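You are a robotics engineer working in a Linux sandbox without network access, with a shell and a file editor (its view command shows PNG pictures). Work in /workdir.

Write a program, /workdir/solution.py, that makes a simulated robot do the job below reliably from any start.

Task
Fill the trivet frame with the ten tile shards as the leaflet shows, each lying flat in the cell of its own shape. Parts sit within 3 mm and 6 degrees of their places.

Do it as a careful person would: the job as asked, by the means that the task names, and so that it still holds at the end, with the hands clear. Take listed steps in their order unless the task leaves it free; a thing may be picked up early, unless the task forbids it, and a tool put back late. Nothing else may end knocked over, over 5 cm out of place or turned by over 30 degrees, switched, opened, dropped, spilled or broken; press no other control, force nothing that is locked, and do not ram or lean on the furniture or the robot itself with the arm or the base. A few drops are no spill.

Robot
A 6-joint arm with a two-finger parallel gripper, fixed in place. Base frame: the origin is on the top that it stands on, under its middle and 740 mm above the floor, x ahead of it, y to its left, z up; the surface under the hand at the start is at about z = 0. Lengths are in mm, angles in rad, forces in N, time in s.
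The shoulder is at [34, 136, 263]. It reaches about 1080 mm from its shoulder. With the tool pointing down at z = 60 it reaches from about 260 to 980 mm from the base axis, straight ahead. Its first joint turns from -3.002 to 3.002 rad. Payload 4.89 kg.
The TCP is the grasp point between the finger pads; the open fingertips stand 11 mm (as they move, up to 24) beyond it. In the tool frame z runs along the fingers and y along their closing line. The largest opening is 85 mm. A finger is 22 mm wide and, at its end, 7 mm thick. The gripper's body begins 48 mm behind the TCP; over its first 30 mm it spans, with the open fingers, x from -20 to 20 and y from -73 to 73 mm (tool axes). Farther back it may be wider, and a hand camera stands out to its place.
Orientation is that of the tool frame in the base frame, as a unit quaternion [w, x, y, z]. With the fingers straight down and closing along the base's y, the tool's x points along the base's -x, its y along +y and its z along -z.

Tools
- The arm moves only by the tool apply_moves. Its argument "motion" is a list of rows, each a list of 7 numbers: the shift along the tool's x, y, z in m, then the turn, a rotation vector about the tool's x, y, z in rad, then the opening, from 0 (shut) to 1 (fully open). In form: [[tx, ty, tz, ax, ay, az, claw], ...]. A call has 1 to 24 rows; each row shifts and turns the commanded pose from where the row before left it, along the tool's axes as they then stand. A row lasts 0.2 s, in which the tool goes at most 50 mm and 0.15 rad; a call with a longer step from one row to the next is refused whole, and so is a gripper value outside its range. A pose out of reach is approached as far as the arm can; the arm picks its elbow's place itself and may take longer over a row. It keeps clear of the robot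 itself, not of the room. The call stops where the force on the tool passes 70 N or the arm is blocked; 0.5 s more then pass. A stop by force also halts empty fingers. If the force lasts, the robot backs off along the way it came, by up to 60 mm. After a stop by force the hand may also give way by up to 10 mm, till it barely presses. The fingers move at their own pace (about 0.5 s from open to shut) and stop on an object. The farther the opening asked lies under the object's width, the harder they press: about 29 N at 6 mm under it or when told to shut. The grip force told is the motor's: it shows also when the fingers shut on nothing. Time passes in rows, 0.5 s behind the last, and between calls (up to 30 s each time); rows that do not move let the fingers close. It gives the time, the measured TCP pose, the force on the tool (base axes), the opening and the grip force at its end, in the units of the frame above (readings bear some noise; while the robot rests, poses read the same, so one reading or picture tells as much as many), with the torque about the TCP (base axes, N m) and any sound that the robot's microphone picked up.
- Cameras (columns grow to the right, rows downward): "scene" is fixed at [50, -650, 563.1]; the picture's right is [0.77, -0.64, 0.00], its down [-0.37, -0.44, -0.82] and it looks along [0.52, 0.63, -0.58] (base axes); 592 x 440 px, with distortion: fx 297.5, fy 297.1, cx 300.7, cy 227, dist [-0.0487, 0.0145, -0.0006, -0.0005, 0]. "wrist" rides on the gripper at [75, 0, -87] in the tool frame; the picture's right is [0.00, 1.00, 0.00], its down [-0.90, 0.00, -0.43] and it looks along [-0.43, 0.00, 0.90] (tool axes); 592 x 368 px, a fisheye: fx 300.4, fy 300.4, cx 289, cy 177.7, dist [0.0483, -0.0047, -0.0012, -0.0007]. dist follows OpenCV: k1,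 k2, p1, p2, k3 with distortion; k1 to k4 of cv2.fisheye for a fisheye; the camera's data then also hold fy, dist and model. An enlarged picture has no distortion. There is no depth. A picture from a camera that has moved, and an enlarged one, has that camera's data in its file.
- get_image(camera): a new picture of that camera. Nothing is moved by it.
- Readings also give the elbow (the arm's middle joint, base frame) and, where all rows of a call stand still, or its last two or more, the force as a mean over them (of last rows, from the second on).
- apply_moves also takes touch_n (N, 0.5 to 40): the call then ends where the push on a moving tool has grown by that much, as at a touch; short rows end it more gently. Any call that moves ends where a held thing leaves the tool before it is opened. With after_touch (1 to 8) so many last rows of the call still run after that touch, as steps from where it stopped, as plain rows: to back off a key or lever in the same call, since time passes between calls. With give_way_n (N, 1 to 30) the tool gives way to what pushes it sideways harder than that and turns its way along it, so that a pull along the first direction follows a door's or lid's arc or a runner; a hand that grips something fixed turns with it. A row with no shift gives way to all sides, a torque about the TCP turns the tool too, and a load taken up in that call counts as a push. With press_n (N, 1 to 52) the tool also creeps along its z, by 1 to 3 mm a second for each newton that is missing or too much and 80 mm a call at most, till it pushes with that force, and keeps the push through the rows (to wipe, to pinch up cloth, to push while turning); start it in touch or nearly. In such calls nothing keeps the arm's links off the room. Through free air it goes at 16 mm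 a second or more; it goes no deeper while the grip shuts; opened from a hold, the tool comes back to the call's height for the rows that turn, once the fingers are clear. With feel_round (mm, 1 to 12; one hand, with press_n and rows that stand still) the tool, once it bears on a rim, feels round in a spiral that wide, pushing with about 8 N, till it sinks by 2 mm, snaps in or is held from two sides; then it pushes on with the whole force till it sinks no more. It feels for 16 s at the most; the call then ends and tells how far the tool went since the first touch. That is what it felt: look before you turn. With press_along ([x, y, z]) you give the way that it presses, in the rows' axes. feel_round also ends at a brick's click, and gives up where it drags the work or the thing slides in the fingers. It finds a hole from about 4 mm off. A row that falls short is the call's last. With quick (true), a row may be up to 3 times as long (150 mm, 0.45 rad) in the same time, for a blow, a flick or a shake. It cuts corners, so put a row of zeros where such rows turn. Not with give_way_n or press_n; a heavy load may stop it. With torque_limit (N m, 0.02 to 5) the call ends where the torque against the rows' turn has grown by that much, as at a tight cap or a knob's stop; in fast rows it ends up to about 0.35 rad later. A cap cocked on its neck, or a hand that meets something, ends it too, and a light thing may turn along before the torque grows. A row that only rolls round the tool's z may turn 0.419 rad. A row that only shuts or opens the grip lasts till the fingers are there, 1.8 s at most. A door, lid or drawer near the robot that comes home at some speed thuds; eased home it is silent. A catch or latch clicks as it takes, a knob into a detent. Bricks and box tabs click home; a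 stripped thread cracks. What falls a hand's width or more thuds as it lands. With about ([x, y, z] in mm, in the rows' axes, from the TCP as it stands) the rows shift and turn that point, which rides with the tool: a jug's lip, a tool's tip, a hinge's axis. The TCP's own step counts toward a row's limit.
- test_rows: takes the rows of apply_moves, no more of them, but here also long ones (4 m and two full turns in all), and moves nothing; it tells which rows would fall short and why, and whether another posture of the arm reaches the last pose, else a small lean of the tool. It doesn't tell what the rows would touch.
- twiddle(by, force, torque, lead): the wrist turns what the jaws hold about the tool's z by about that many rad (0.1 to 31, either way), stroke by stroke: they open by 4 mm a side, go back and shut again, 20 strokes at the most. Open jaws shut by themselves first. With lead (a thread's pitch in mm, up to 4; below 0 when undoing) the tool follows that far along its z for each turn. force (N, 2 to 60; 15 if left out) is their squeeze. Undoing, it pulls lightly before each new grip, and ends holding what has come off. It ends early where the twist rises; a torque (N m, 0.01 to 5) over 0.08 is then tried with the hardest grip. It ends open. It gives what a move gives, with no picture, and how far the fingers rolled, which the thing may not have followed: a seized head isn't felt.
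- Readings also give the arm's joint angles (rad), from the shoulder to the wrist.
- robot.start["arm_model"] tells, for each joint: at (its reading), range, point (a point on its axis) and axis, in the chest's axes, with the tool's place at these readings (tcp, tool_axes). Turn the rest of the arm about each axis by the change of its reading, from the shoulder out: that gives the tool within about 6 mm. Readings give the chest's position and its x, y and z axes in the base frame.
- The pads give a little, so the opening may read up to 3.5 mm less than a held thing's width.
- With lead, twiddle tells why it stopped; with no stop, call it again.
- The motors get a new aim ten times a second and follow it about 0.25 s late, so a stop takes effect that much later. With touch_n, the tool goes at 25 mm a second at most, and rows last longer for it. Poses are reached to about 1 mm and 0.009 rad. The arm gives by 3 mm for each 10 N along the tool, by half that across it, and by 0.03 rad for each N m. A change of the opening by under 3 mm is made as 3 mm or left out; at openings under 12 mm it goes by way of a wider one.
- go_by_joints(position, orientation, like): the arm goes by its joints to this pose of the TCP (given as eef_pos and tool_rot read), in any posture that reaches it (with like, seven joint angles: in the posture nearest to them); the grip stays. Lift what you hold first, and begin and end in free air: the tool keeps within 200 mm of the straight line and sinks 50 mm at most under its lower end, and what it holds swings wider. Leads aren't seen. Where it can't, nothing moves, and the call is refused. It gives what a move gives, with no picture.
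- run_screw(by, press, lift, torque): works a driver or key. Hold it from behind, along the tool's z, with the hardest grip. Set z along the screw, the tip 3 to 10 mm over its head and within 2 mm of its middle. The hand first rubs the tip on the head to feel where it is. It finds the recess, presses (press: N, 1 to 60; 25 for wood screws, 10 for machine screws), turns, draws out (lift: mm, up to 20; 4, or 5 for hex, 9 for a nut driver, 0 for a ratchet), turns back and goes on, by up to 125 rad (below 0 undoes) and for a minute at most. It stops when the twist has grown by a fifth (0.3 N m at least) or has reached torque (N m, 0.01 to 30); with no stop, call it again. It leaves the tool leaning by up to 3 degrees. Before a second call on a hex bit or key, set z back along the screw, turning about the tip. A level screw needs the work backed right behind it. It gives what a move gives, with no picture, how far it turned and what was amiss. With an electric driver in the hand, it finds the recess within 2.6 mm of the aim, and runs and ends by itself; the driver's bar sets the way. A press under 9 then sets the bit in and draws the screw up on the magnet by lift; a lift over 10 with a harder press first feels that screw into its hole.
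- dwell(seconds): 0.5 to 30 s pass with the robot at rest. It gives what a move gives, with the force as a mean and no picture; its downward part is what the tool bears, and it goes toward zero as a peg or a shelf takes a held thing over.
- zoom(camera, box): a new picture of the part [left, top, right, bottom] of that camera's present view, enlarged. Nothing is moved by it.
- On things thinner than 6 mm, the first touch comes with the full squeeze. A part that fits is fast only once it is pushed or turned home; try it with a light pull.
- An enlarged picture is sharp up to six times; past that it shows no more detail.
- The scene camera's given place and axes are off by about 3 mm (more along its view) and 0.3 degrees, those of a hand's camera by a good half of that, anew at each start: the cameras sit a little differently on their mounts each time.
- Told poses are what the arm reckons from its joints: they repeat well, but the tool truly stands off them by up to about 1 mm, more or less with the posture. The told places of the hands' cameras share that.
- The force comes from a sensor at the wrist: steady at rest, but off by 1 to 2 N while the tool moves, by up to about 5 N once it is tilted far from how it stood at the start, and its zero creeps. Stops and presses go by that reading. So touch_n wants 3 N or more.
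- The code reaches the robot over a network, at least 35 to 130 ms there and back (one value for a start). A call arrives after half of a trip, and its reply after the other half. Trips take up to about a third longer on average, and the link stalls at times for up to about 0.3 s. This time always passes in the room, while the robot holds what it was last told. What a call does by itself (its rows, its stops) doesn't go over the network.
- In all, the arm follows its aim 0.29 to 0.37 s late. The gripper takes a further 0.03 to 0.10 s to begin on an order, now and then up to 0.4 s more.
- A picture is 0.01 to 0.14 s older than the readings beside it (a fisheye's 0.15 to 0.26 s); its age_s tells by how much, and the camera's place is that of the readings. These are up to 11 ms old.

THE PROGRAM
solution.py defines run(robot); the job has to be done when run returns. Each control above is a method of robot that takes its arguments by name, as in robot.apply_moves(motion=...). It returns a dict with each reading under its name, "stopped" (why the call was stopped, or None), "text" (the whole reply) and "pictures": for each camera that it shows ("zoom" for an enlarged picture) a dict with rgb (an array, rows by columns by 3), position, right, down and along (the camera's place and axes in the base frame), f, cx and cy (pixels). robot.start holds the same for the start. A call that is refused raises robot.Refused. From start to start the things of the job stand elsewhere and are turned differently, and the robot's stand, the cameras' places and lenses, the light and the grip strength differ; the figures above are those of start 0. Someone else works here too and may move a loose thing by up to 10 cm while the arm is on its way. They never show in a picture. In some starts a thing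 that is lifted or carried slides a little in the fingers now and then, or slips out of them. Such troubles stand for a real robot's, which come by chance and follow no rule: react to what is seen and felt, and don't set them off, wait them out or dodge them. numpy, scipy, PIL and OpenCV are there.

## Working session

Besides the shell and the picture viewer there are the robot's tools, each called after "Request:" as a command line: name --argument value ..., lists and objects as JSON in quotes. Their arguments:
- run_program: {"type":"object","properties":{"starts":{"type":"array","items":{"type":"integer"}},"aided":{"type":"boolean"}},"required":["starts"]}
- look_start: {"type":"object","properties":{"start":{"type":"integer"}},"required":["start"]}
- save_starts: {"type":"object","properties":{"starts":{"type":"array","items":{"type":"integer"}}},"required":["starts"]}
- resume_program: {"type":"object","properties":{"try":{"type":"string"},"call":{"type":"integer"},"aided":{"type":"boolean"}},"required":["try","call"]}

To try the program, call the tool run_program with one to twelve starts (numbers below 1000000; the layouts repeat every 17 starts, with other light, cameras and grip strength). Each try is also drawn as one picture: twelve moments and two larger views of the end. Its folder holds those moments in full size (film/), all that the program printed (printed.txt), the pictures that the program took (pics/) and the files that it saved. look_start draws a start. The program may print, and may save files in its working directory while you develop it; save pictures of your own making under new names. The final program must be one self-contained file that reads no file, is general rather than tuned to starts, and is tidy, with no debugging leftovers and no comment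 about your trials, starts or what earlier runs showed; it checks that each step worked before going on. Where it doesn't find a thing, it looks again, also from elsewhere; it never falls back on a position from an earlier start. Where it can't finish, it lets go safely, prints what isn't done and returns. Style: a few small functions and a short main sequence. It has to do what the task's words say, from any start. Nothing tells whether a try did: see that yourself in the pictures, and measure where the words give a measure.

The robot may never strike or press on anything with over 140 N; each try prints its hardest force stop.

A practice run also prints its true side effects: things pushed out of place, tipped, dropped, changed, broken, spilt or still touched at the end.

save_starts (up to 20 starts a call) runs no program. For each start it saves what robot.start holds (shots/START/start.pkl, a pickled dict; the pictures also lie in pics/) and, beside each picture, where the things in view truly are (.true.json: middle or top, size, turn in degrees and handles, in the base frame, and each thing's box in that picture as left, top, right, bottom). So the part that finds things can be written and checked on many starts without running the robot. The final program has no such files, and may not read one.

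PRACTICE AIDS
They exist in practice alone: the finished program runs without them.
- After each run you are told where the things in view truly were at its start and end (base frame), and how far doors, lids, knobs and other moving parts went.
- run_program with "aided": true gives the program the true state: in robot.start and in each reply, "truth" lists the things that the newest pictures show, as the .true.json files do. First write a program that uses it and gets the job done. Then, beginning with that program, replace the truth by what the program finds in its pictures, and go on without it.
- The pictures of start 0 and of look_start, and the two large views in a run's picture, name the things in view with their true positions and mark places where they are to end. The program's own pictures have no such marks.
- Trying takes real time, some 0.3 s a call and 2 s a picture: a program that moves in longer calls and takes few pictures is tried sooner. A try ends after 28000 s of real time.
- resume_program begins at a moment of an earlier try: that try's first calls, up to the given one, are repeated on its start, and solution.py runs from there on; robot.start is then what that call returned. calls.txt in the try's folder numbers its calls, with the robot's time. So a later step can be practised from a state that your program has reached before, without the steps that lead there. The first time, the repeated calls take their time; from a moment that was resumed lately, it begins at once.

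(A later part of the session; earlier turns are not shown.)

```bash
cd /workdir && cat src/d_bench.py src/c_arm.py
```

```text
# ---------------------------------------------------------------- finding things

TWISTS = (2.1, 0.5, -1.05, -2.6)     # four turns of the hand, against its heading, that look all round
STATIONS = [(500, -330, 0), (200, -520, 0), (600, 100, 0), (400, 420, 0)]


class Bench:
    """What is known of the things on the table, and the looking that keeps it up to date."""

    def __init__(self, robot):
        self.robot, self.arm = robot, Arm(robot)
        self.lens = robot.start["pictures"]["wrist"]
        self.mount = inv(self.arm.tool) @ camera_pose(self.lens)
        self.mount_error, self.table_tone = np.zeros(6), None
        self.frame, self.leaflet, self.shards = None, None, {}
        self.held = None                   # the shard in the fingers, with its pose there
        self.stale, self.troubles = True, 0      # whether a survey is due; steps that went wrong
        self.table = np.zeros((0, 2))      # places where things have stood, so on the table
        self.last = {}                     # where shards that went missing last were

    def seat(self, name):
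        return self.frame @ SEATS[name]

    def is_seated(self, name):
        if name not in self.shards or self.frame is None:
            return False
        off = change(self.seat(name), self.shards[name])
        return norm(off[:2]) < 2.6 and abs(off[2]) < 1.8 and norm(off[3:5]) < 0.035 and abs(off[5]) < 0.085

    def is_lying(self, name):
        """Whether the shard rests flat on the table, on whichever face."""
        return np.allclose(SHARDS[name].laid(self.shards[name]), self.shards[name], atol=0.001)

    def is_perched(self, name):
        """Whether the shard is nearly in its cell, but caught on a rib."""
        off = change(self.seat(name), self.shards[name])
        return norm(off[:2]) < 8 and off[2] < 9 and norm(off[3:5]) < 0.45 and abs(off[5]) < 0.25

    def lose(self, name, T):
        self.shards.pop(name, None)
        self.last[name] = T[:3, 3]

    def things(self, without):
        return [(FRAME, self.frame)] + [(SHARDS[name], T) for name, T in self.shards.items() if name != without]

    def gap(self, points, without):
        """How far points stay from the table, the frame and the shards but one."""
        return np.min([points[..., 2], *(slab.distance(T, points) for slab, T in self.things(without))], axis=0)

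    def look(self, aim, radius):
        """An enlarged picture of what lies within a radius of a point."""
        ring = place(pose(aim, np.outer(np.arange(16) * np.pi / 8, UP)), [(radius, 0, 0)])[:, 0]
        local = place(inv(self.arm.tool @ self.mount), ring)
        angle = np.arctan2(norm(local[:, :2], axis=1), local[:, 2])[:, None]
        pixels = unit(local[:, :2]) * angle * (1 + self.lens["dist"][0] * angle ** 2) * self.lens["f"]
        pixels, size = pixels + [self.lens["cx"], self.lens["cy"]], np.array(self.lens["rgb"].shape[1::-1])
        corner = pixels.min(0).clip(0, size - 60)
        box = np.r_[corner, pixels.max(0).clip(corner + 60, size)].astype(int).tolist()
        picture = self.robot.zoom(camera="wrist", box=box)["pictures"]["zoom"]
        view = View(picture, self.arm.tool, self.arm.opening, self.mount_error, self.table_tone, aim)
        if self.leaflet is not None:
            view.hide(leaflet_hull(self.leaflet))
        return view

    def overlook(self, point):
        """Yield wide views straight down from high above a point."""
        arm, heading = self.arm, heading_of(point)
        radius = np.clip(norm((point - SHOULDER)[:2]), 420, 620)
        station = [SHOULDER[0] + radius * np.cos(heading), radius * np.sin(heading), 480]
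        if self.leaflet is None and arm.tool[2, 3] < 400:
            arm.go(raised(arm.aim, level - arm.tool[2, 3]) for level in (420, 360, 320) if level > arm.tool[2, 3])
        for twist in sorted(TWISTS, reverse=bool(polar(arm.tool)[3] > 0)):
            if arm.go([upright(station, heading + twist) @ pose(turn=[0, 0.44, 0])]):
                yield self.look((arm.tool @ self.mount)[:3, 3] * [1, 1, 0], 500)

    def circle(self, point, radius, heights):
        """Views of a point from these heights over it, on as many of four sides as the hand can get to."""
        views, arm, top = [], self.arm, point + UP * 10
        for twist in sorted(TWISTS, reverse=bool(polar(arm.tool)[3] > 0)):
            for height in sorted(heights, key=lambda height: abs(top[2] + height - arm.tool[2, 3])):
                tools = upright(top + UP * height, heading_of(top) + twist + np.array([0, 0.3, -0.3]))
                if arm.go(tools[arm.room(tools) > 0]):
                    views.append(self.look(top, radius))
        return views

    def hover_over(self, point):
        """Bring the open hand over a point, leaning it where that is needed; tells whether it got there."""
        arm, heading = self.arm, heading_of(point)
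        across = np.array([-np.sin(heading), np.cos(heading), 0])
        twists = sorted(np.arange(-3, 3, 0.5), key=lambda twist: abs(twist - polar(arm.tool)[3]))
        tools = np.array([pose(point + 20 * UP, across * lean) @ upright(80 * UP, heading + twist)
                          for lean in (0, 0.3, -0.3, 0.6, -0.6) for twist in twists])
        arm.asked = FULL
        return arm.go(tools[arm.room(tools) > 5][::2][:12])

    def frame_in(self, view):
        """The frame's rough pose in a wide view, or None. Its ribs and shards tell which way round it is."""
        def score(T):
            shards = [match(view, SHARDS[name], (T @ SEATS[name])[None], 0.8)[0] for name in seated]
            return match(view, RIBBED, T[None], 0.8)[0] + sum(shards) / 10

        seated = [name for name in SHARDS if self.is_seated(name)]
        found = [best_turn(view, RIBBED, pose([*spot[:2], RIM / 2]), 12)
                 for spot in spots([view], FRAME, view.camera[:3, 3], 500, RIM)[:3]]
        best = max([T @ pose(turn=UP * turn) for T in found for turn in (0, np.pi)], key=score, default=None)
        return best if best is not None and score(best) > 0.45 else None

    def find_frame(self):
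        """Seek the frame from above, where it last was and then elsewhere."""
        last = [] if self.frame is None else [self.frame[:3, 3]]
        for station in last + STATIONS:
            for view in self.overlook(np.array(station)):
                rough = self.frame_in(view)
                if rough is not None:
                    return rough
        raise Trouble("the frame is not to be seen")

    def measure_frame(self, rough):
        """Calibrate the camera on the frame and take the frame's pose; seated shards go with it."""
        views = self.circle(rough[:3, 3], FRAME.radius + 15, (170, 85))
        if len(views) < 2:
            raise Trouble("the frame is out of reach")
        mount_error, found = calibrate(views, rough)
        if found.support < 0.7:
            self.stale = True
            raise Trouble("the frame is not where it was seen")
        seated = [name for name in SHARDS if self.is_seated(name)]
        self.mount_error, self.frame = mount_error, found.pose
        self.shards.update({name: self.seat(name) for name in seated})
        return views

    def survey(self):
        """Find the frame, the leaflet and the loose shards afresh."""
        self.arm.grip(FULL)
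        self.leaflet, known = None, self.leaflet
        try:
            rough = self.find_frame()
            views = list(self.overlook(rough[:3, 3]))
            self.table_tone = np.median([view.commonest_tone() for view in views], axis=0)
            found = find_leaflet(views, rough[:3, 3])
            known = known if found is None else found
        finally:
            self.leaflet, self.arm.obstacles = known, obstacle_points(known)
        self.measure_frame(rough)
        for view in views:
            view.camera, view.table_tone, view.cache = view.corrected(self.mount_error), self.table_tone, {}
            view.hide(place(self.frame, FRAME.corners))
            if known is not None:
                view.hide(leaflet_hull(known))
        for name in SHARDS:
            if not self.is_seated(name):
                if name in self.shards:
                    self.lose(name, self.shards[name])
                self.shards.update({name: T for T in self.sightings(name, views, 0.4)[:1]})
        self.stale = False
        places = [T[:2, 3] for T in self.shards.values()]
        self.table = np.r_[self.table, place(self.frame, FRAME.corners)[:, :2], np.reshape(places, (-1, 2))]

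    def sightings(self, name, views, least):
        """Poses, the likeliest first, in which the shard seems to lie on the table in these wide views."""
        shard, found = SHARDS[name], []
        for spot in spots(views, shard, self.frame[:3, 3], 700, 12)[:4]:
            ring = spot + grid([-1, 1], [-1, 1], [0]) * shard.radius * 0.7
            seeing = [view for view in views if view.read(view.free, view.project(ring)).all()]
            for view in seeing[:2]:
                T = best_turn(view, shard, pose([*spot[:2], THICK / 2]), 9)
                found.append((np.mean([match(other, shard, T[None], 0.8) for other in seeing]), T))
        return [T for score, T in sorted(found, key=lambda item: -item[0]) if score > least]

    def locate(self, views, name, guess):
        """The shard's fit near a guess: in its cell or on the table, unless the views show otherwise."""
        shard, eye = SHARDS[name], views[0].camera[:3, 3]
        loose = fit(views, shard, guess, LOOSE)
        off = change(self.seat(name), loose.pose)
        if norm(off[:2]) < 10 and norm(off[3:]) < 0.3:
            return likelier(fit(views, shard, self.seat(name), SEATED), loose, 0.08)
        rest, ray = shard.laid(loose.pose), loose.pose[:3, 3] - eye
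        rest[:3, 3] = eye + ray * (rest[2, 3] - eye[2]) / ray[2]
        lying = fit(views, shard, rest, LYING)
        return likelier(lying._replace(pose=shard.laid(lying.pose)), loose, 0.07)

    def examine(self, name, guess):
        """Find how the shard lies near a pose, any way up, from all round; tells whether it is there."""
        shard, point = SHARDS[name], guess[:3, 3]
        if not self.hover_over(point):
            return False
        views = [self.look(point, shard.radius + 35), *self.circle(point, shard.radius + 35, [85])]
        near_frame = FRAME.distance(self.frame, point * [1, 1, 0] + UP) < shard.radius + 20
        floors, guesses = [0, FLOOR, RIM, FLOOR + THICK] if near_frame else [0], [guess]
        for spot in spots(views, shard, point, 45, 20, clay=0.6)[:1]:
            guesses += list(tumbled(views, shard, spot, floors))
        found = max((self.locate(views, name, T) for T in guesses), key=lambda found: found.score)
        if is_sure(found):
            self.shards[name] = found.pose
        return is_sure(found)

    def clues(self, name):
        """Yield poses near which a missing shard may be: round its last place, then all over the table."""
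        last = self.last.get(name)
        if last is not None and self.hover_over(last * [1, 1, 0] + 120 * UP):
            yield from map(pose, spots([self.look(last, 190)], SHARDS[name], last, 160, 20, clay=0.6)[:3])
        for station in self.frame[:3, 3], *STATIONS:
            views = list(self.overlook(np.array(station)))
            yield from self.sightings(name, views, 0.3) if views else ()

    def seek(self, name):
        tried = []
        for guess in self.clues(name):
            if all(norm((guess - other)[:2, 3]) > 25 for other in tried):
                if self.examine(name, guess):
                    return
                tried.append(guess)
        raise Trouble("it is not to be seen")

    def sight(self, name):
        """Measure the shard from where the hand is, and come back there if it has to be sought.

        One view cannot tell a tilt from a shift, so a shard that seems askew is examined from all round.
        """
        guess, station = self.shards[name], self.arm.aim
        found = self.locate([self.look(guess[:3, 3], SHARDS[name].radius + 25)], name, guess)
        self.shards[name] = found.pose
        if not (is_sure(found) and (self.is_seated(name) or self.is_lying(name))):
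            self.lose(name, guess)
            if not self.examine(name, guess):
                self.seek(name)
            self.arm.go([station])

    def measure_hold(self, name, hold):
        """The shard's pose in the tool's axes, as the camera sees it between the fingers."""
        shard, guess = SHARDS[name], self.arm.tool @ hold
        if not self.arm.is_holding():
            raise Trouble("the fingers are empty")
        views = [self.look(guess[:3, 3], shard.radius + 15)]
        found = likelier(fit(views, shard, guess, HELD), fit(views, shard, guess, LOOSE), 0.07)
        if not is_sure(found):
            found = likelier(found, fit(views, shard, fit(views, shard, guess, 2.5 * LOOSE).pose, HELD), 0.07)
        if found.support < 0.68:
            raise Trouble("it cannot be made out in the fingers")
        return inv(self.arm.tool) @ found.pose

    def check_frame(self, name, hold):
        """The frame's pose as it shows now, past the shard in the fingers."""
        view = self.look(self.frame[:3, 3], FRAME.radius + 10)
        view.hide(place(self.arm.tool @ hold, SHARDS[name].corners * 1.05))
        found = fit([view], FRAME, self.frame, UNMOVED)
        if found.support < 0.6 or norm(change(self.frame, found.pose)[:2]) > 2:
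            self.stale = True
            raise Trouble("the frame has moved")
        return found.pose

    def inspect(self):
        """Look at the whole frame from all round; gives the shards that are not seen seated in it."""
        if self.stale:
            self.survey()
        views = self.measure_frame(self.frame)
        for name in SHARDS:
            if self.is_seated(name):
                found = self.locate(views, name, self.shards[name])
                self.shards[name] = found.pose
                if not is_sure(found):
                    self.lose(name, self.seat(name))
        return [name for name in SHARDS if not self.is_seated(name)]

# ---------------------------------------------------------------- moving

DOWN = np.diag([-1.0, 1.0, -1.0, 1.0])      # the tool pointing down and closing along y
SHOULDER = np.array([60.0, 0.0, 263.0])     # on the first joint's axis
SIDE, UPPER_ARM, FOREARM, WRIST, HAND = 134.0, 425.0, 392.0, 100.0, 242.0
FULL = 85.0                                 # the widest opening
LIFT = 45.0                                 # from the table to a carried shard

# Balls that cover the hand, the two fingers first, in the tool's axes: x, y, z and radius.
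HAND_BALLS = np.array([(0, 35, -5, 20), (0, -35, -5, 20), (0, 52, -45, 28), (0, -52, -45, 28),
                       (0, 0, -85, 45), (80, 20, -100, 24), (80, -20, -100, 24),
                       (0, 0, -140, 45), (0, 0, -190, 48), (0, 0, -250, 62)], float)


def upright(xyz, yaw):
    return pose(xyz, np.multiply.outer(yaw, UP)) @ DOWN


def heading_of(point):
    return np.arctan2(point[1] - SHOULDER[1], point[0] - SHOULDER[0])


def posture(tools):
    """For a stack of tool poses: balls that cover the arm, the wrist's roll and the reach to spare."""
    x, z = tools[:, :3, 0], tools[:, :3, 2]
    wrist = tools[:, :3, 3] - HAND * z - SHOULDER
    radius = norm(wrist[:, :2], axis=1).clip(SIDE)
    swing = np.arctan2(wrist[:, 1], wrist[:, 0]) - np.arcsin(SIDE / radius)
    left = np.c_[-np.sin(swing), np.cos(swing), 0 * swing]
    link = unit(np.cross(left, z))
    roll = np.arctan2((np.cross(link, x) * z).sum(1), (link * x).sum(1))
    bend = wrist + WRIST * link - SIDE * left
    span = norm(bend, axis=1, keepdims=True)
    along = (UPPER_ARM ** 2 - FOREARM ** 2 + span ** 2) / (2 * span)
    elbow = unit(bend) * along + np.cross(unit(bend), left) * np.sqrt((UPPER_ARM ** 2 - along ** 2).clip(0))
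    balls = [(bend + SIDE * left, 62), (bend + 0.5 * SIDE * left, 50), (bend, 62), (elbow, 72)]
    balls += [(elbow * t + bend * (1 - t), 48) for t in np.arange(1, 8) / 8]
    balls += [(elbow * t + SIDE * left, 66) for t in np.arange(3, 9) / 8]
    middles = np.stack([middle for middle, _ in balls], 1) + SHOULDER
    middles = np.concatenate([place(tools, HAND_BALLS[:, :3]), middles], 1)
    radii = np.r_[HAND_BALLS[:, 3], [size for _, size in balls]]
    spare = np.min([span[:, 0] - 172, 806 - span[:, 0], 100 * (2.88 - abs(roll))], axis=0)
    return middles, radii, roll, spare


def polar(T):
    """A tool pose as heading, radius, height, twist and lean, in which moves keep the joints in range."""
    heading = heading_of(T[:3, 3])
    turned = pose(turn=-heading * UP) @ T
    lean = unit(np.cross(turned[:3, 2], UP)) * tilt_of(T @ DOWN)
    twist = turn_of(pose(turn=-lean) @ turned @ DOWN)[2]
    twist += 2 * np.pi * np.round((-posture(T[None])[2][0] - twist) / (2 * np.pi))
    return np.r_[heading, norm((T[:3, 3] - SHOULDER)[:2]), T[2, 3], twist, lean[:2]]


def sweep(a, b):
    """Tool poses, a row apart, on the way round the robot from polar pose a to b."""
    span = b - a
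    length = np.hypot(span[0] * max(a[1], b[1]), norm(span[1:3]))
    turn = np.hypot(span[0] + span[3], norm(span[4:])) + abs(span[0]) * max(norm(a[4:]), norm(b[4:]))
    count = int(max(length / 46, turn / 0.14)) + 1
    heading, radius, height, twist, *lean = np.linspace(a, b, count + 1)[1:].T
    xyz = np.c_[radius * np.cos(heading), radius * np.sin(heading), height] + SHOULDER * [1, 1, 0]
    return pose(xyz, heading[:, None] * UP) @ pose(turn=np.c_[(*lean, 0 * twist)]) @ upright([0, 0, 0], twist)


def line(start, end, step=40.0):
    """Tool poses, a row apart, on the straight way from one pose to another."""
    whole = change(start, end)
    count = int(max(norm(whole[:3]) / step, norm(whole[3:]) / 0.12)) + 1
    return nudged(start, np.outer(np.arange(1, count + 1) / count, whole))


def rows_for(start, poses, opening):
    steps = inv(np.r_[[start], poses[:-1]]) @ poses
    claw = np.clip(opening / FULL, 0, 1)
    return np.c_[steps[:, :3, 3] / 1000, turn_of(steps), [claw] * len(steps)].tolist()


def leaflet_hull(leaflet):
    """Corners of the wedge that the leaflet and its stand fill."""
    return place(leaflet, [(x, y, z) for x in (-SHEET_HALF, SHEET_HALF)
                           for y, z in (SHEET_FOOT, SHEET_TOP, (STAND_BACK, 0))])


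def obstacle_points(leaflet):
    """Points all over the robot's stand and, once it is found, the leaflet."""
    (x0, x1), (y0, y1), heights = PLATE
    points = [grid(np.linspace(x0, x1, 20), np.linspace(y0, y1, 24), heights),
              grid(POLE[0] + np.array([-18, 18]), POLE[1] + np.array([-18, 18]), np.arange(100, 900, 20))]
    if leaflet is not None:
        foot, top, back, *far = leaflet_hull(leaflet)
        section = np.r_[np.linspace(foot, top, 25), np.linspace(top, back, 25)]
        points += [section + (far[0] - foot) * t for t in np.linspace(0, 1, 30)]
    return cKDTree(np.concatenate(points))


class Trouble(Exception):
    """A step did not work out."""


class Arm:
    """The robot's readings, and its moves past the obstacles that are known."""

    def __init__(self, robot):
        self.robot, self.obstacles = robot, obstacle_points(None)
        self.asked, self.load = FULL, 0.0         # the opening asked for, and the radius of what is held
        self.note(robot.start, None)

    def note(self, reply, aim):
        """Take the readings. Rows go on from the commanded pose, which the arm reaches only roughly."""
        w, *xyz = reply["tool_rot"]
        self.tool = pose(reply["eef_pos"], Rotation.from_quat([*xyz, w]).as_rotvec())
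        self.opening, stopped = reply["opening"], (reply.get("stopped") or "").split(";")[0]
        if stopped or aim is None or (abs(change(aim, self.tool)) > [3, 3, 3, 0.03, 0.03, 0.03]).any():
            aim = self.tool
        self.aim = nudged(aim, 0.25 * change(aim, self.tool))
        return stopped

    def room(self, tools):
        """For each tool pose, how far the arm stays from obstacles, the table and the ends of its reach."""
        middles, radii, _, spare = posture(tools)
        gaps = self.obstacles.query(middles, distance_upper_bound=150)[0] - radii
        load = self.obstacles.query(place(tools, [25 * UP])[:, 0])[0] - self.load
        height = (middles[..., 2] - radii)[:, 2:]
        return np.min([gaps.min(1) - 8, load, spare, height.min(1)], axis=0).clip(None, 60)

    def headroom(self, tools):
        """The room at each tool pose and on the way down to it."""
        return np.minimum(self.room(tools), self.room(raised(tools, LIFT)))

    def reaches(self, poses):
        """Whether the robot itself finds each of these poses, one after the other, within reach."""
        poses = np.array(poses)[np.unique(np.linspace(0, len(poses) - 1, 24).round().astype(int))]
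        try:
            return not self.robot.test_rows(motion=rows_for(self.aim, poses, self.asked)).get("would fall short")
        except self.robot.Refused:
            return False

    def follow(self, poses, **guard):
        """Run through these poses and come to rest; tells why the robot stopped early, if it did."""
        poses = np.r_[poses, poses[-1:]]
        rows = rows_for(self.aim, poses, self.asked)
        for first in range(0, len(rows), 24):
            reply = self.robot.apply_moves(motion=rows[first:first + 24], **guard)
            stopped = self.note(reply, poses[:first + 24][-1])
            if stopped:
                return stopped
        return None

    def move(self, poses):
        stopped = self.follow(poses)
        if stopped or norm((self.tool - poses[-1])[:3, 3]) > 8:
            raise Trouble(stopped or "the arm fell short")

    def shift(self, target, step=40.0):
        self.move(line(self.aim, target, step))

    def rise(self, height):
        self.shift(raised(self.aim, height), 20.0)

    def feel(self, target, step=2.0):
        """Creep to the target; tells whether something stopped the hand on the way."""
        return self.follow(line(self.aim, target, step), touch_n=4.0) is not None

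    def is_holding(self):
        return self.opening > self.asked + 2.5

    def grip(self, opening):
        self.asked = opening
        self.note(self.robot.apply_moves(motion=rows_for(self.aim, self.aim[None], opening)), self.aim)

    def routes(self, target):
        """Ways to the target that keep clear of obstacles, the lowest and most direct first."""
        a, b = polar(self.aim), polar(target)
        here, there = self.room(np.array([self.aim, target]))
        wanted = min(15.0, here, max(there, 0.0)) - 2
        if there < wanted:
            return
        for lift, steep, swerve, share in itertools.product(
                (0, 60, 140, 240, 340), (1, 0), (0, -70, 70, -150, 150, -250), (0.5, 0.1, 0.9)):
            level = min(a[2], b[2]) + lift
            ends = [np.r_[end[:2], max(end[2], level * steep), end[3:]] for end in (a, b)]
            via = (a + b) / 2
            via[1:] = via[1] + swerve, max(via[2], level), *(a + (b - a) * share)[3:]
            stops = [a, ends[0], via, ends[1], b]
            poses = np.concatenate([sweep(p, q) for p, q in zip(stops, stops[1:]) if (p != q).any()]
                                   or [target[None]])
            if self.room(poses).min() >= wanted:
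                yield poses

    def route(self, target, beyond=()):
        """The best way to the target from which the poses beyond can be reached too, or None."""
        for poses in itertools.islice(self.routes(target), 0, 12, 3):
            if self.reaches([*poses, *beyond]):
                return poses
        return None

    def go(self, choices):
        """Move to the first of these poses to which there is a way; tells whether there was one."""
        way = next((way for way in map(self.route, choices) if way is not None), None)
        if way is not None:
            self.move(way)
        return way is not None

    def travel(self, *choices):
        if not self.go(choices):
            raise Trouble("there is no free way")
```

```bash
cd /workdir && cat src/a_parts.py; cat dev/faults.py dev/debug.py
```

```text
"""Fill the trivet frame with its ten tile shards, in the order of the leaflet.

The hand camera finds the frame, the leaflet (an obstacle) and the shards, and is calibrated on
the frame. A shard is pinched by its top few millimetres, so that the fingers stay above its
neighbours, measured in the fingers, lowered into its cell by touch and checked from above.
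Lengths are in mm, angles in rad, and poses are 4 x 4 matrices in the base frame.
"""
import itertools
from collections import namedtuple
from contextlib import contextmanager, suppress
from functools import partial

import cv2
import numpy as np
from numpy.linalg import inv, norm
from scipy.ndimage import gaussian_filter1d
from scipy.spatial import cKDTree
from scipy.spatial.transform import Rotation

# ---------------------------------------------------------------- the parts

# Outline of each shard at its place, in the frame's axes and in the leaflet's order.
OUTLINES = {
    "green": [(15.4, 45.5), (1.9, 0.8), (79.6, 14.1), (79.6, 32.0)],
    "white": [(22.6, 69.6), (16.4, 49.3), (79.6, 36.1), (79.6, 69.6)],
    "purple": [(-33.3, 69.6), (-26.0, 35.3), (5.6, 27.3), (18.4, 69.6)],
    "red": [(-79.6, 69.6), (-79.6, 49.2), (-30.3, 36.5), (-37.4, 69.6)],
    "black": [(0.6, -3.4), (-6.2, -26.2), (79.6, -32.2), (79.6, 10.0)],
    "yellow": [(-37.0, 34.1), (-43.2, -31.3), (-9.8, -24.6), (4.6, 23.3)],
    "grey": [(-79.6, 45.1), (-79.6, -38.7), (-47.3, -32.3), (-40.9, 35.1)],
    "pink": [(50.5, -34.2), (27.5, -69.6), (79.6, -69.6), (79.6, -36.2)],
    "orange": [(-7.3, -30.1), (-19.2, -69.6), (22.8, -69.6), (46.0, -33.9)],
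    "blue": [(-79.6, -42.8), (-79.6, -69.6), (-23.4, -69.6), (-11.2, -28.9)],
}
THICK = 17.0              # of a shard
GAP = 2.0                 # from a shard's edge to the ridge of the brass rib beside it
FLOOR, RIM = 16.0, 22.0   # heights of the cells' floor and of the rim and ribs
FRAME_HALF = np.array([96.0, 86.0])
CHAMFER, UNDERCUT = 0.6, 1.5   # round the top edges, and round a shard's foot
SHEET_FOOT, SHEET_TOP = np.array([-96.0, 0.0]), np.array([52.0, 265.0])   # leaflet, (y, z)
SHEET_HALF, STAND_BACK = 210.0, 97.0
PLATE = ([-122, 148], [-215, 130], [63, 100])   # under the robot, with a pole on it
POLE = (-90, -179)

# Darkness of the leaflet's print in squares of 20 mm, row by row from its top.
PRINT = """
132222122122222000000 100001221112232222221 000001110101011112111
014432101552100332110 033334202246411456430 043334102222201334630
055545013322202332210 011233000112101112210 212131301100002222221
111100006763225887562 023321116567535778772 034344127679825558992
045554148876615667882 023333012346406777662 111122111111112333332
""".split()

# Colours against the table's as (lightness, red - green, yellow - blue). The glaze mirrors its
# surroundings, so each colour ranges along a line through these points.
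TONES = {
    "green": [(-0.50, -0.42, -0.06), (-0.68, -0.56, -0.16), (-0.22, -0.34, -0.23)],
    "white": [(0.50, -0.10, -0.22), (0.22, -0.07, -0.16)],
    "purple": [(-0.35, 0.29, -0.44), (-0.50, 0.26, -0.57), (-0.05, 0.08, -0.40)],
    "red": [(-0.85, 0.78, 0.57), (-0.20, 0.38, 0.03), (-0.65, 0.36, -0.02)],
    "black": [(-0.42, -0.14, -0.33), (-1.35, -0.06, -0.20), (-0.62, 0.09, 0.04)],
    "yellow": [(-0.16, 0.10, 0.80), (0.12, 0.02, 0.25)],
    "grey": [(-0.20, -0.09, -0.22), (0.10, -0.09, -0.22), (-0.05, -0.05, -0.14)],
    "pink": [(-0.15, 0.22, 0.00), (0.20, 0.09, -0.07)],
    "orange": [(-0.42, 0.49, 0.67), (-0.02, 0.26, 0.16)],
    "blue": [(-0.58, -0.52, -0.86), (-0.12, -0.28, -0.52)],
    "frame": [(-0.85, 0.30, 0.12), (-0.62, 0.27, 0.20), (-0.35, 0.17, 0.00)],
    "table": [(-0.55, 0.03, 0.05), (0.10, 0.00, 0.00)],
}
CLAY = [(-0.50, 0.09, -0.02), (-0.20, 0.15, 0.17), (0.05, 0.14, 0.15)]     # the bare underside of every shard
TONE_AXES = np.array([[1 / 3, 1 / 3, 1 / 3], [1, -1, 0], [0.5, 0.5, -1]], np.float32)
TONE_SPREAD = np.array([0.11, 0.05, 0.065], np.float32)

UP = np.array([0.0, 0.0, 1.0])


def pose(xyz=(0, 0, 0), turn=(0, 0, 0)):
    """Pose, or stack of poses, from a place and a rotation vector."""
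    xyz, turn = np.broadcast_arrays(np.array(xyz, float), np.array(turn, float))
    T = np.zeros(xyz.shape[:-1] + (4, 4))
    T[..., :3, :3] = Rotation.from_rotvec(turn.copy()).as_matrix()
    T[..., :3, 3], T[..., 3, 3] = xyz, 1
    return T


def place(T, points):
    """Points carried by a pose, or by each of a stack of poses."""
    return np.asarray(points, float) @ T[..., :3, :3].swapaxes(-1, -2) + T[..., None, :3, 3]


def nudged(T, step):
    """T shifted by step[:3] and turned about its own origin by step[3:], in base axes."""
    step = np.asarray(step, float)
    moved = pose(turn=step[..., 3:]) @ T
    moved[..., :3, 3] = T[..., :3, 3] + step[..., :3]
    return moved


def raised(T, height):
    return nudged(T, [0, 0, height, 0, 0, 0])


def turn_of(T):
    return Rotation.from_matrix(T[..., :3, :3]).as_rotvec()


def change(start, end):
    """The step by which nudged takes one pose to another."""
    return np.r_[(end - start)[:3, 3], turn_of(end @ inv(start))]


def tilt_of(T):
    return np.arccos(np.clip(T[2, 2], -1, 1))


def unit(v):
    return v / (norm(v, axis=-1, keepdims=True) + 1e-12)


def grid(*axes):
    return np.stack(np.meshgrid(*axes, indexing="ij"), -1).reshape(-1, len(axes)).astype(float)


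def centroid(outline):
    m = cv2.moments(np.float32(outline))
    return np.array([m["m10"], m["m01"]]) / m["m00"]


class Slab:
    """A four-sided slab with chamfered edges, about its middle."""

    def __init__(self, name, outline, height, undercut):
        self.name = name
        base = np.c_[outline - centroid(outline), [-height / 2] * 4]
        foot, shoulder = base + UP * undercut, base + UP * (height - CHAMFER)
        self.radius = norm(foot[:, :2], axis=1).max()
        sides = unit(np.cross(np.roll(foot, -1, 0) - foot, UP))
        mitres = sides + np.roll(sides, 1, 0)
        top = base + UP * height - 2 * CHAMFER * mitres / (mitres ** 2).sum(1, keepdims=True)
        self.corners = np.r_[base + UP * height, base]
        self.normals = np.r_[sides, unit(sides + UP), [UP, -UP]]
        self.offsets = (np.r_[base, shoulder, top] @ self.normals.T).max(0)
        self.inner = np.r_[top, (top + np.roll(top, 1, 0)) / 2, top / 2] * [0.8, 0.8, 1]
        self.marks = np.zeros((0, 8))
        for i, j in zip(range(4), (1, 2, 3, 0)):
            self.mark(top[i], top[j], 4 + i, 8)
            self.mark(shoulder[i], shoulder[j], i, 4 + i)
            self.mark(foot[i], foot[j], i, 9)
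            self.mark(foot[j], shoulder[j], i, j)

    def mark(self, a, b, *faces):
        """Add sample points on an edge, with its direction and the two faces that meet at it."""
        count = int(np.sqrt(norm((b - a) * [1, 1, 0.15]) * 120 / self.radius))
        marks = [[*a + (b - a) * (k + 0.5) / count, *unit(b - a), *faces] for k in range(count)]
        self.marks = np.r_[self.marks, marks]

    def distance(self, T, points):
        """How far points lie outside the slab at pose T; never more than they truly do."""
        return ((points - T[:3, 3]) @ T[:3, :3] @ self.normals.T - self.offsets).max(-1)

    def extent(self, direction):
        """How far the surface is from the middle in a direction given in the slab's axes."""
        return 1 / (self.normals @ direction / self.offsets).max()

    def laid(self, T):
        """The pose in which the slab lies on the table, on the face that is lowest at pose T."""
        face = np.argmin(self.normals @ T[2, :3])
        down = T[:3, :3] @ self.normals[face]
        level = pose(turn=unit(np.cross(UP, down)) * np.arccos(min(-down[2], 1))) @ T
        level[:3, 3] = *T[:2, 3], self.offsets[face]
        return level


def frame_slab(ribs):
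    """The frame as a slab whose colour shows on the rim, with or without its ribs as lines."""
    signs = np.array([(-1, -1), (1, -1), (1, 1), (-1, 1)])
    frame = Slab("frame", signs * FRAME_HALF, RIM, CHAMFER)
    rim = np.c_[signs * (FRAME_HALF - 7), [RIM / 2] * 4]
    frame.inner = np.concatenate([rim + (np.roll(rim, 1, 0) - rim) * t for t in np.arange(0, 1, 0.2)])
    for outline in OUTLINES.values() if ribs else ():
        cell = np.c_[outline, [RIM / 2 - 1] * 4]
        for a, b in zip(cell, np.roll(cell, -1, 0)):
            out = GAP * unit(np.cross(b - a, UP))
            frame.mark(a + out, b + out, 8, 8)
    return frame


FRAME, RIBBED = frame_slab(ribs=False), frame_slab(ribs=True)
SHARDS = {name: Slab(name, outline, THICK, UNDERCUT) for name, outline in OUTLINES.items()}
SEATS = {name: pose([*centroid(outline), FLOOR + THICK / 2 - RIM / 2]) for name, outline in OUTLINES.items()}


def sheet_points(across_up):
    """Points of the leaflet's sheet in the leaflet's axes."""
    across, up = np.array(across_up, float).T
    return np.c_[across, SHEET_FOOT + up[:, None] * unit(SHEET_TOP - SHEET_FOOT)]


def fingertip(opening):
    """How far the fingertips stand beyond the TCP at this opening."""
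    return np.interp(opening, [0, 20, 30, 38, 47, 60, 73, 85], [24, 24.1, 23.7, 23, 21.9, 19.3, 15.7, 11.1])


def hand_hulls(opening):
    """Convex point sets, in the tool's axes, that cover the gripper as its camera sees it."""
    y, z = opening / 2, fingertip(opening)
    finger = np.r_[grid([-12, 12], [y - 1, y + 8], [z + 0.5]), grid([-12, 12], [y - 1, y + 17], [z - 39])]
    links = np.r_[grid([-20, 20], [y + 7, y + 28], [z - 36]), grid([-20, 20], [4, 76], [-60]),
                  grid([-20, 20], [y + 50], [z - 60])]
    palm = np.r_[grid([-30, 14], [-32, 32], [-48]), grid([-30, 40], [-40, 40], [-80])]
    return [finger, finger * [1, -1, 1], links, links * [1, -1, 1], palm]



# ---- fault injection: starts 1xx misplace, 2xx drop anywhere, 3xx drop near the frame's edge
import os
START = int(os.getcwd().split('start')[1]); MODE = START // 100; RNG = np.random.default_rng(START); DONE = set(RNG.permutation(list(SHARDS))[:{1: 1, 2: 4, 3: 4}.get(MODE, 6)]) - {'yellow'}
_check = Bench.check_frame
def check_frame(self, name, hold):
    F = _check(self, name, hold)
    if MODE == 1 and name not in DONE:
        DONE.add(name); a, d = RNG.uniform(0, 7), RNG.uniform(3.5, 6.5); step = [d * np.cos(a), d * np.sin(a), 0, 0, 0, RNG.normal() * 0.05]
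        ev('FAULT', name, np.array(step) * [1, 1, 1, 1, 1, 57]); return nudged(F @ SEATS[name], step) @ inv(SEATS[name])
    return F
Bench.check_frame = check_frame
_insert = insert
def insert(bench):
    arm, (name, hold) = bench.arm, bench.held
    if MODE in (2, 3) and name not in DONE and fits_cell(bench, name, hold):
        DONE.add(name); way = arm.route(raised(bench.seat(name) @ inv(hold), HOVER))
        way = np.concatenate([line(a, b, 46) for a, b in zip([arm.aim, *way], way)])
        d = FRAME.distance(bench.frame, (way @ hold)[:, :3, 3] * [1, 1, 0] + UP * 11)
        k = RNG.integers(max(0, np.argmax(d < 60) - 1), len(way)) if MODE == 2 else max(0, np.argmax(d < RNG.uniform(-5, 35)) - 1)
        way = np.r_[way[:k + 2], way[:k + 2][-1:]]; rows = rows_for(arm.aim, way, arm.asked); arm.asked = arm.opening + 9
        for r in rows[min(k, len(rows) - 2):]: r[6] = arm.asked / FULL
        for i in range(0, len(rows), 24): arm.note(bench.robot.apply_moves(motion=rows[i:i + 24]), None)
        ev('FAULT drop', name, arm.tool[:3, 3], round(d[min(k + 1, len(d) - 1)])); raise Trouble('dropped on purpose')
    return _insert(bench)

_approach = approach
MOVED = set()
def shove(bench, name):
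    # push the frame by its rim, or drag a shard against the frame's side
    arm = bench.arm
    if name == 'frame':
        a = RNG.uniform(0, 7); d = np.array([np.cos(a), np.sin(a), 0]); F = bench.frame
        tips = upright(F[:3, 3] * [1, 1, 0] - d * (FRAME.extent(-d @ F[:3, :3]) + 22) + UP * 8, np.arange(0, 6.2, 0.4))
        _stroke(arm, tips, d * RNG.uniform(30, 60), -2); arm.grip(FULL); ev('FAULT frame pushed')
def approach(bench, name):
    if MODE == 5 and name in ('green', 'grey') and name not in MOVED: MOVED.add(name); shove(bench, 'frame')
    if MODE == 5 and name in ('white', 'black', 'orange') and name not in MOVED: MOVED.add(name); _approach(bench, name); return None
    grip = _approach(bench, name); arm = bench.arm
    if MODE == 4 and name not in DONE and grip:
        DONE.add(name); lean = np.radians([60, 40][len(DONE) % 2]); ev('FAULT turn', name, np.degrees(lean))
        for g in [g for g in grips(bench, name) if abs(tilt_of(g.tool @ DOWN) - lean) < 0.02][:12]:
            way = arm.route(raised(g.tool, LIFT), [g.tool])
            if way is None: continue
            arm.move(way); pick(bench, name, g); hold = bench.held[1]
            for l in np.radians([55, 50, 45]):
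                T = DOWN @ pose(turn=-unit(np.cross(UP, hold[:3, 2])) * l) @ hold
                T[:3, 3] = -UP * (SHARDS[name].corners @ T[2, :3]).min()
                P = free_places(bench, name, (arm.tool @ hold)[:3, 3])[:80:4]; i, yaw = grid(np.arange(len(P)), np.arange(16) * np.pi / 8).T
                tools = pose(P[i.astype(int)], np.outer(yaw, UP)) @ T @ inv(hold)
                ok = (arm.headroom(tools) > 8) & (clearance(bench, name, tools, finger_points(arm.opening + 7)) > -2)
                tools = tools[ok][np.argsort((i / 5 + norm(turn_of(tools @ inv(arm.tool)), axis=1))[ok])]
                if arm.go(raised(tools[:20:2], LIFT)):
                    rest = raised(arm.aim, -LIFT); arm.feel(raised(rest, 12), 5.0) or arm.feel(raised(rest, -4)); T = arm.tool @ hold
                    release(bench, T); bench.lose(name, T); raise Trouble(f'turned on purpose to {np.degrees(tilt_of(T)):.0f}')
            raise Trouble('could not turn')
    return grip
_look2, T0 = Bench.look, time.time()
def look2(self, aim, radius):
    if time.time() - T0 > 2400: raise SystemError('time cap')
    v = _look2(self, aim, radius); LOG[-1]['tag'] = sys._getframe(1).f_code.co_name; return v
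Bench.look = look2


# ---- development wrapper
import pickle, sys, time, traceback
np.set_printoptions(precision=1, suppress=True, linewidth=170)
LOG, EV, _print = [], open('events.txt', 'w'), print
def ev(*a): _print(f'{STATE.get("clock", 0):5.0f}', *a, file=EV, flush=True)
def print(*a): _print(f'{STATE.get("clock", 0):.0f}s', *a); ev('PRINT', *a)
STATE = {}
def short(T): return f'{T[:3, 3]} yaw {np.degrees(np.arctan2(T[1, 0], T[0, 0])):.1f} tilt {np.degrees(tilt_of(T)):.1f}'
_look, _note, _fit, _run = Bench.look, Arm.note, fit, run
def look(self, aim, radius):
    v = _look(self, aim, radius); v.n = len(LOG)
    LOG.append(dict(tag=sys._getframe(1).f_code.co_name, aim=np.array(aim), p=v.tool[:3, 3].copy(), R=v.tool[:3, :3].copy(), opening=self.arm.opening,
        pic=dict(rgb=v.rgb.astype(np.uint8), f=v.f, cx=v.centre[0], cy=v.centre[1], right=v.told[:3, 0], down=v.told[:3, 1], along=v.told[:3, 2], position=v.told[:3, 3]),
        me=self.mount_error.copy(), tone=v.table_tone, frame=self.frame, leaflet=self.leaflet, shards=dict(self.shards), held=self.held, fits=[], truth=STATE.get('truth'), clock=STATE.get('clock')))
    return v
def note(self, reply, aim):
    STATE['clock'] = reply['clock']; STATE['calls'] = STATE.get('calls', 0) + 1
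    if reply.get('stopped') and 'as was asked' not in reply['stopped']: ev('STOP', reply['stopped'].split(';')[0], reply['eef_pos'], reply['opening'], reply['contact_force'])
    elif norm(reply['contact_force']) > 15: ev('FORCE', reply['eef_pos'], reply['opening'], reply['contact_force'])
    if reply.get('sound') or 'thud' in reply['text']: ev('SOUND', reply.get('sound'), reply['eef_pos'])
    return _note(self, reply, aim)
def fit(views, slab, guess, spread):
    f = _fit(views, slab, guess, spread); LOG[views[0].n]['fits'].append((slab.name, guess, spread, tuple(f)))
    if sys._getframe(1).f_code.co_name in ('check_frame',): ev(f'  #{views[0].n} frame', change(guess, f.pose)[:3], f'{f.score:.2f} {f.support:.2f}')
    return f
_likelier = likelier
def truly(name):
    t = STATE.get('truth') or []; t = [x for x in (t['things'] if isinstance(t, dict) else t) if x['name'].startswith(name)]
    return f"T{t[0]['tilt']}{[round(z) for z in t[0]['foot_top_z']]}" if t else ''
def likelier(a, b, m):
    f = _likelier(a, b, m); fr = sys._getframe(1); loc = fr.f_locals; c = change(loc['guess'], f.pose)
    tag = fr.f_code.co_name if fr.f_code.co_name != 'locate' else sys._getframe(2).f_code.co_name
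    ev(f'  #{loc["views"][0].n}', tag, loc['name'], short(f.pose), 'd', c[:3], np.degrees(c[3:]), f'near {a.score:.2f} far {b.score:.2f} sup {f.support:.2f}', 'LOOSE' if f is b else '', truly(loc['name']))
    return f
def traced(f, after=None):
    def g(*a, **k):
        ev(f.__name__, *[x for x in a if isinstance(x, str)], a[0].arm.tool[:3, 3], a[0].arm.opening); r = f(*a, **k)
        if after: after(*a)
        return r
    return g
def surveyed(b):
    ev('frame', short(b.frame), 'mount', b.mount_error * [1, 1, 1, 1e3, 1e3, 1e3], 'leaflet', None if b.leaflet is None else short(b.leaflet))
    ev(*[f'{n} {T[:2, 3].round()} {np.degrees(np.arctan2(T[1, 0], T[0, 0])):.0f};' for n, T in b.shards.items()])
Bench.look, Arm.note, Bench.survey = look, note, traced(Bench.survey, surveyed)
_pick = pick
def pick(bench, name, grip):
    ev('pick', name, short(grip.tool @ DOWN), truly(name), f'w {grip.width:.0f} o {grip.opening:.0f}'); _pick(bench, name, grip); ev('  opening', bench.arm.opening)
_release = release
def release(bench, rest):
    ev('release at', change(rest, bench.arm.tool @ bench.held[1]) * [1, 1, 1, 57, 57, 57], 'tips z', round(bench.arm.tool[2, 3] - fingertip(bench.arm.opening), 1)); return _release(bench, rest)
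Bench.examine, Bench.seek = traced(Bench.examine), traced(Bench.seek)
set_aside, push_in, make_room, recover = map(traced, (set_aside, push_in, make_room, recover))
_stroke = stroke
def stroke(arm, tips, step, press): ev('stroke', tips[0, :3, 3], step); _stroke(arm, tips, step, press)
def run(robot):
    zoom = robot.zoom; t0 = time.time()
    def z(**k):
        r = zoom(**k); STATE['truth'] = r.get('truth'); return r
    robot.zoom = z
    try: _run(robot)
    finally: pickle.dump(LOG, open('log.pkl', 'wb')); ev('cpu', round(time.process_time()), 'real', round(time.time() - t0), 'calls', STATE['calls'], 'pics', len(LOG))
```

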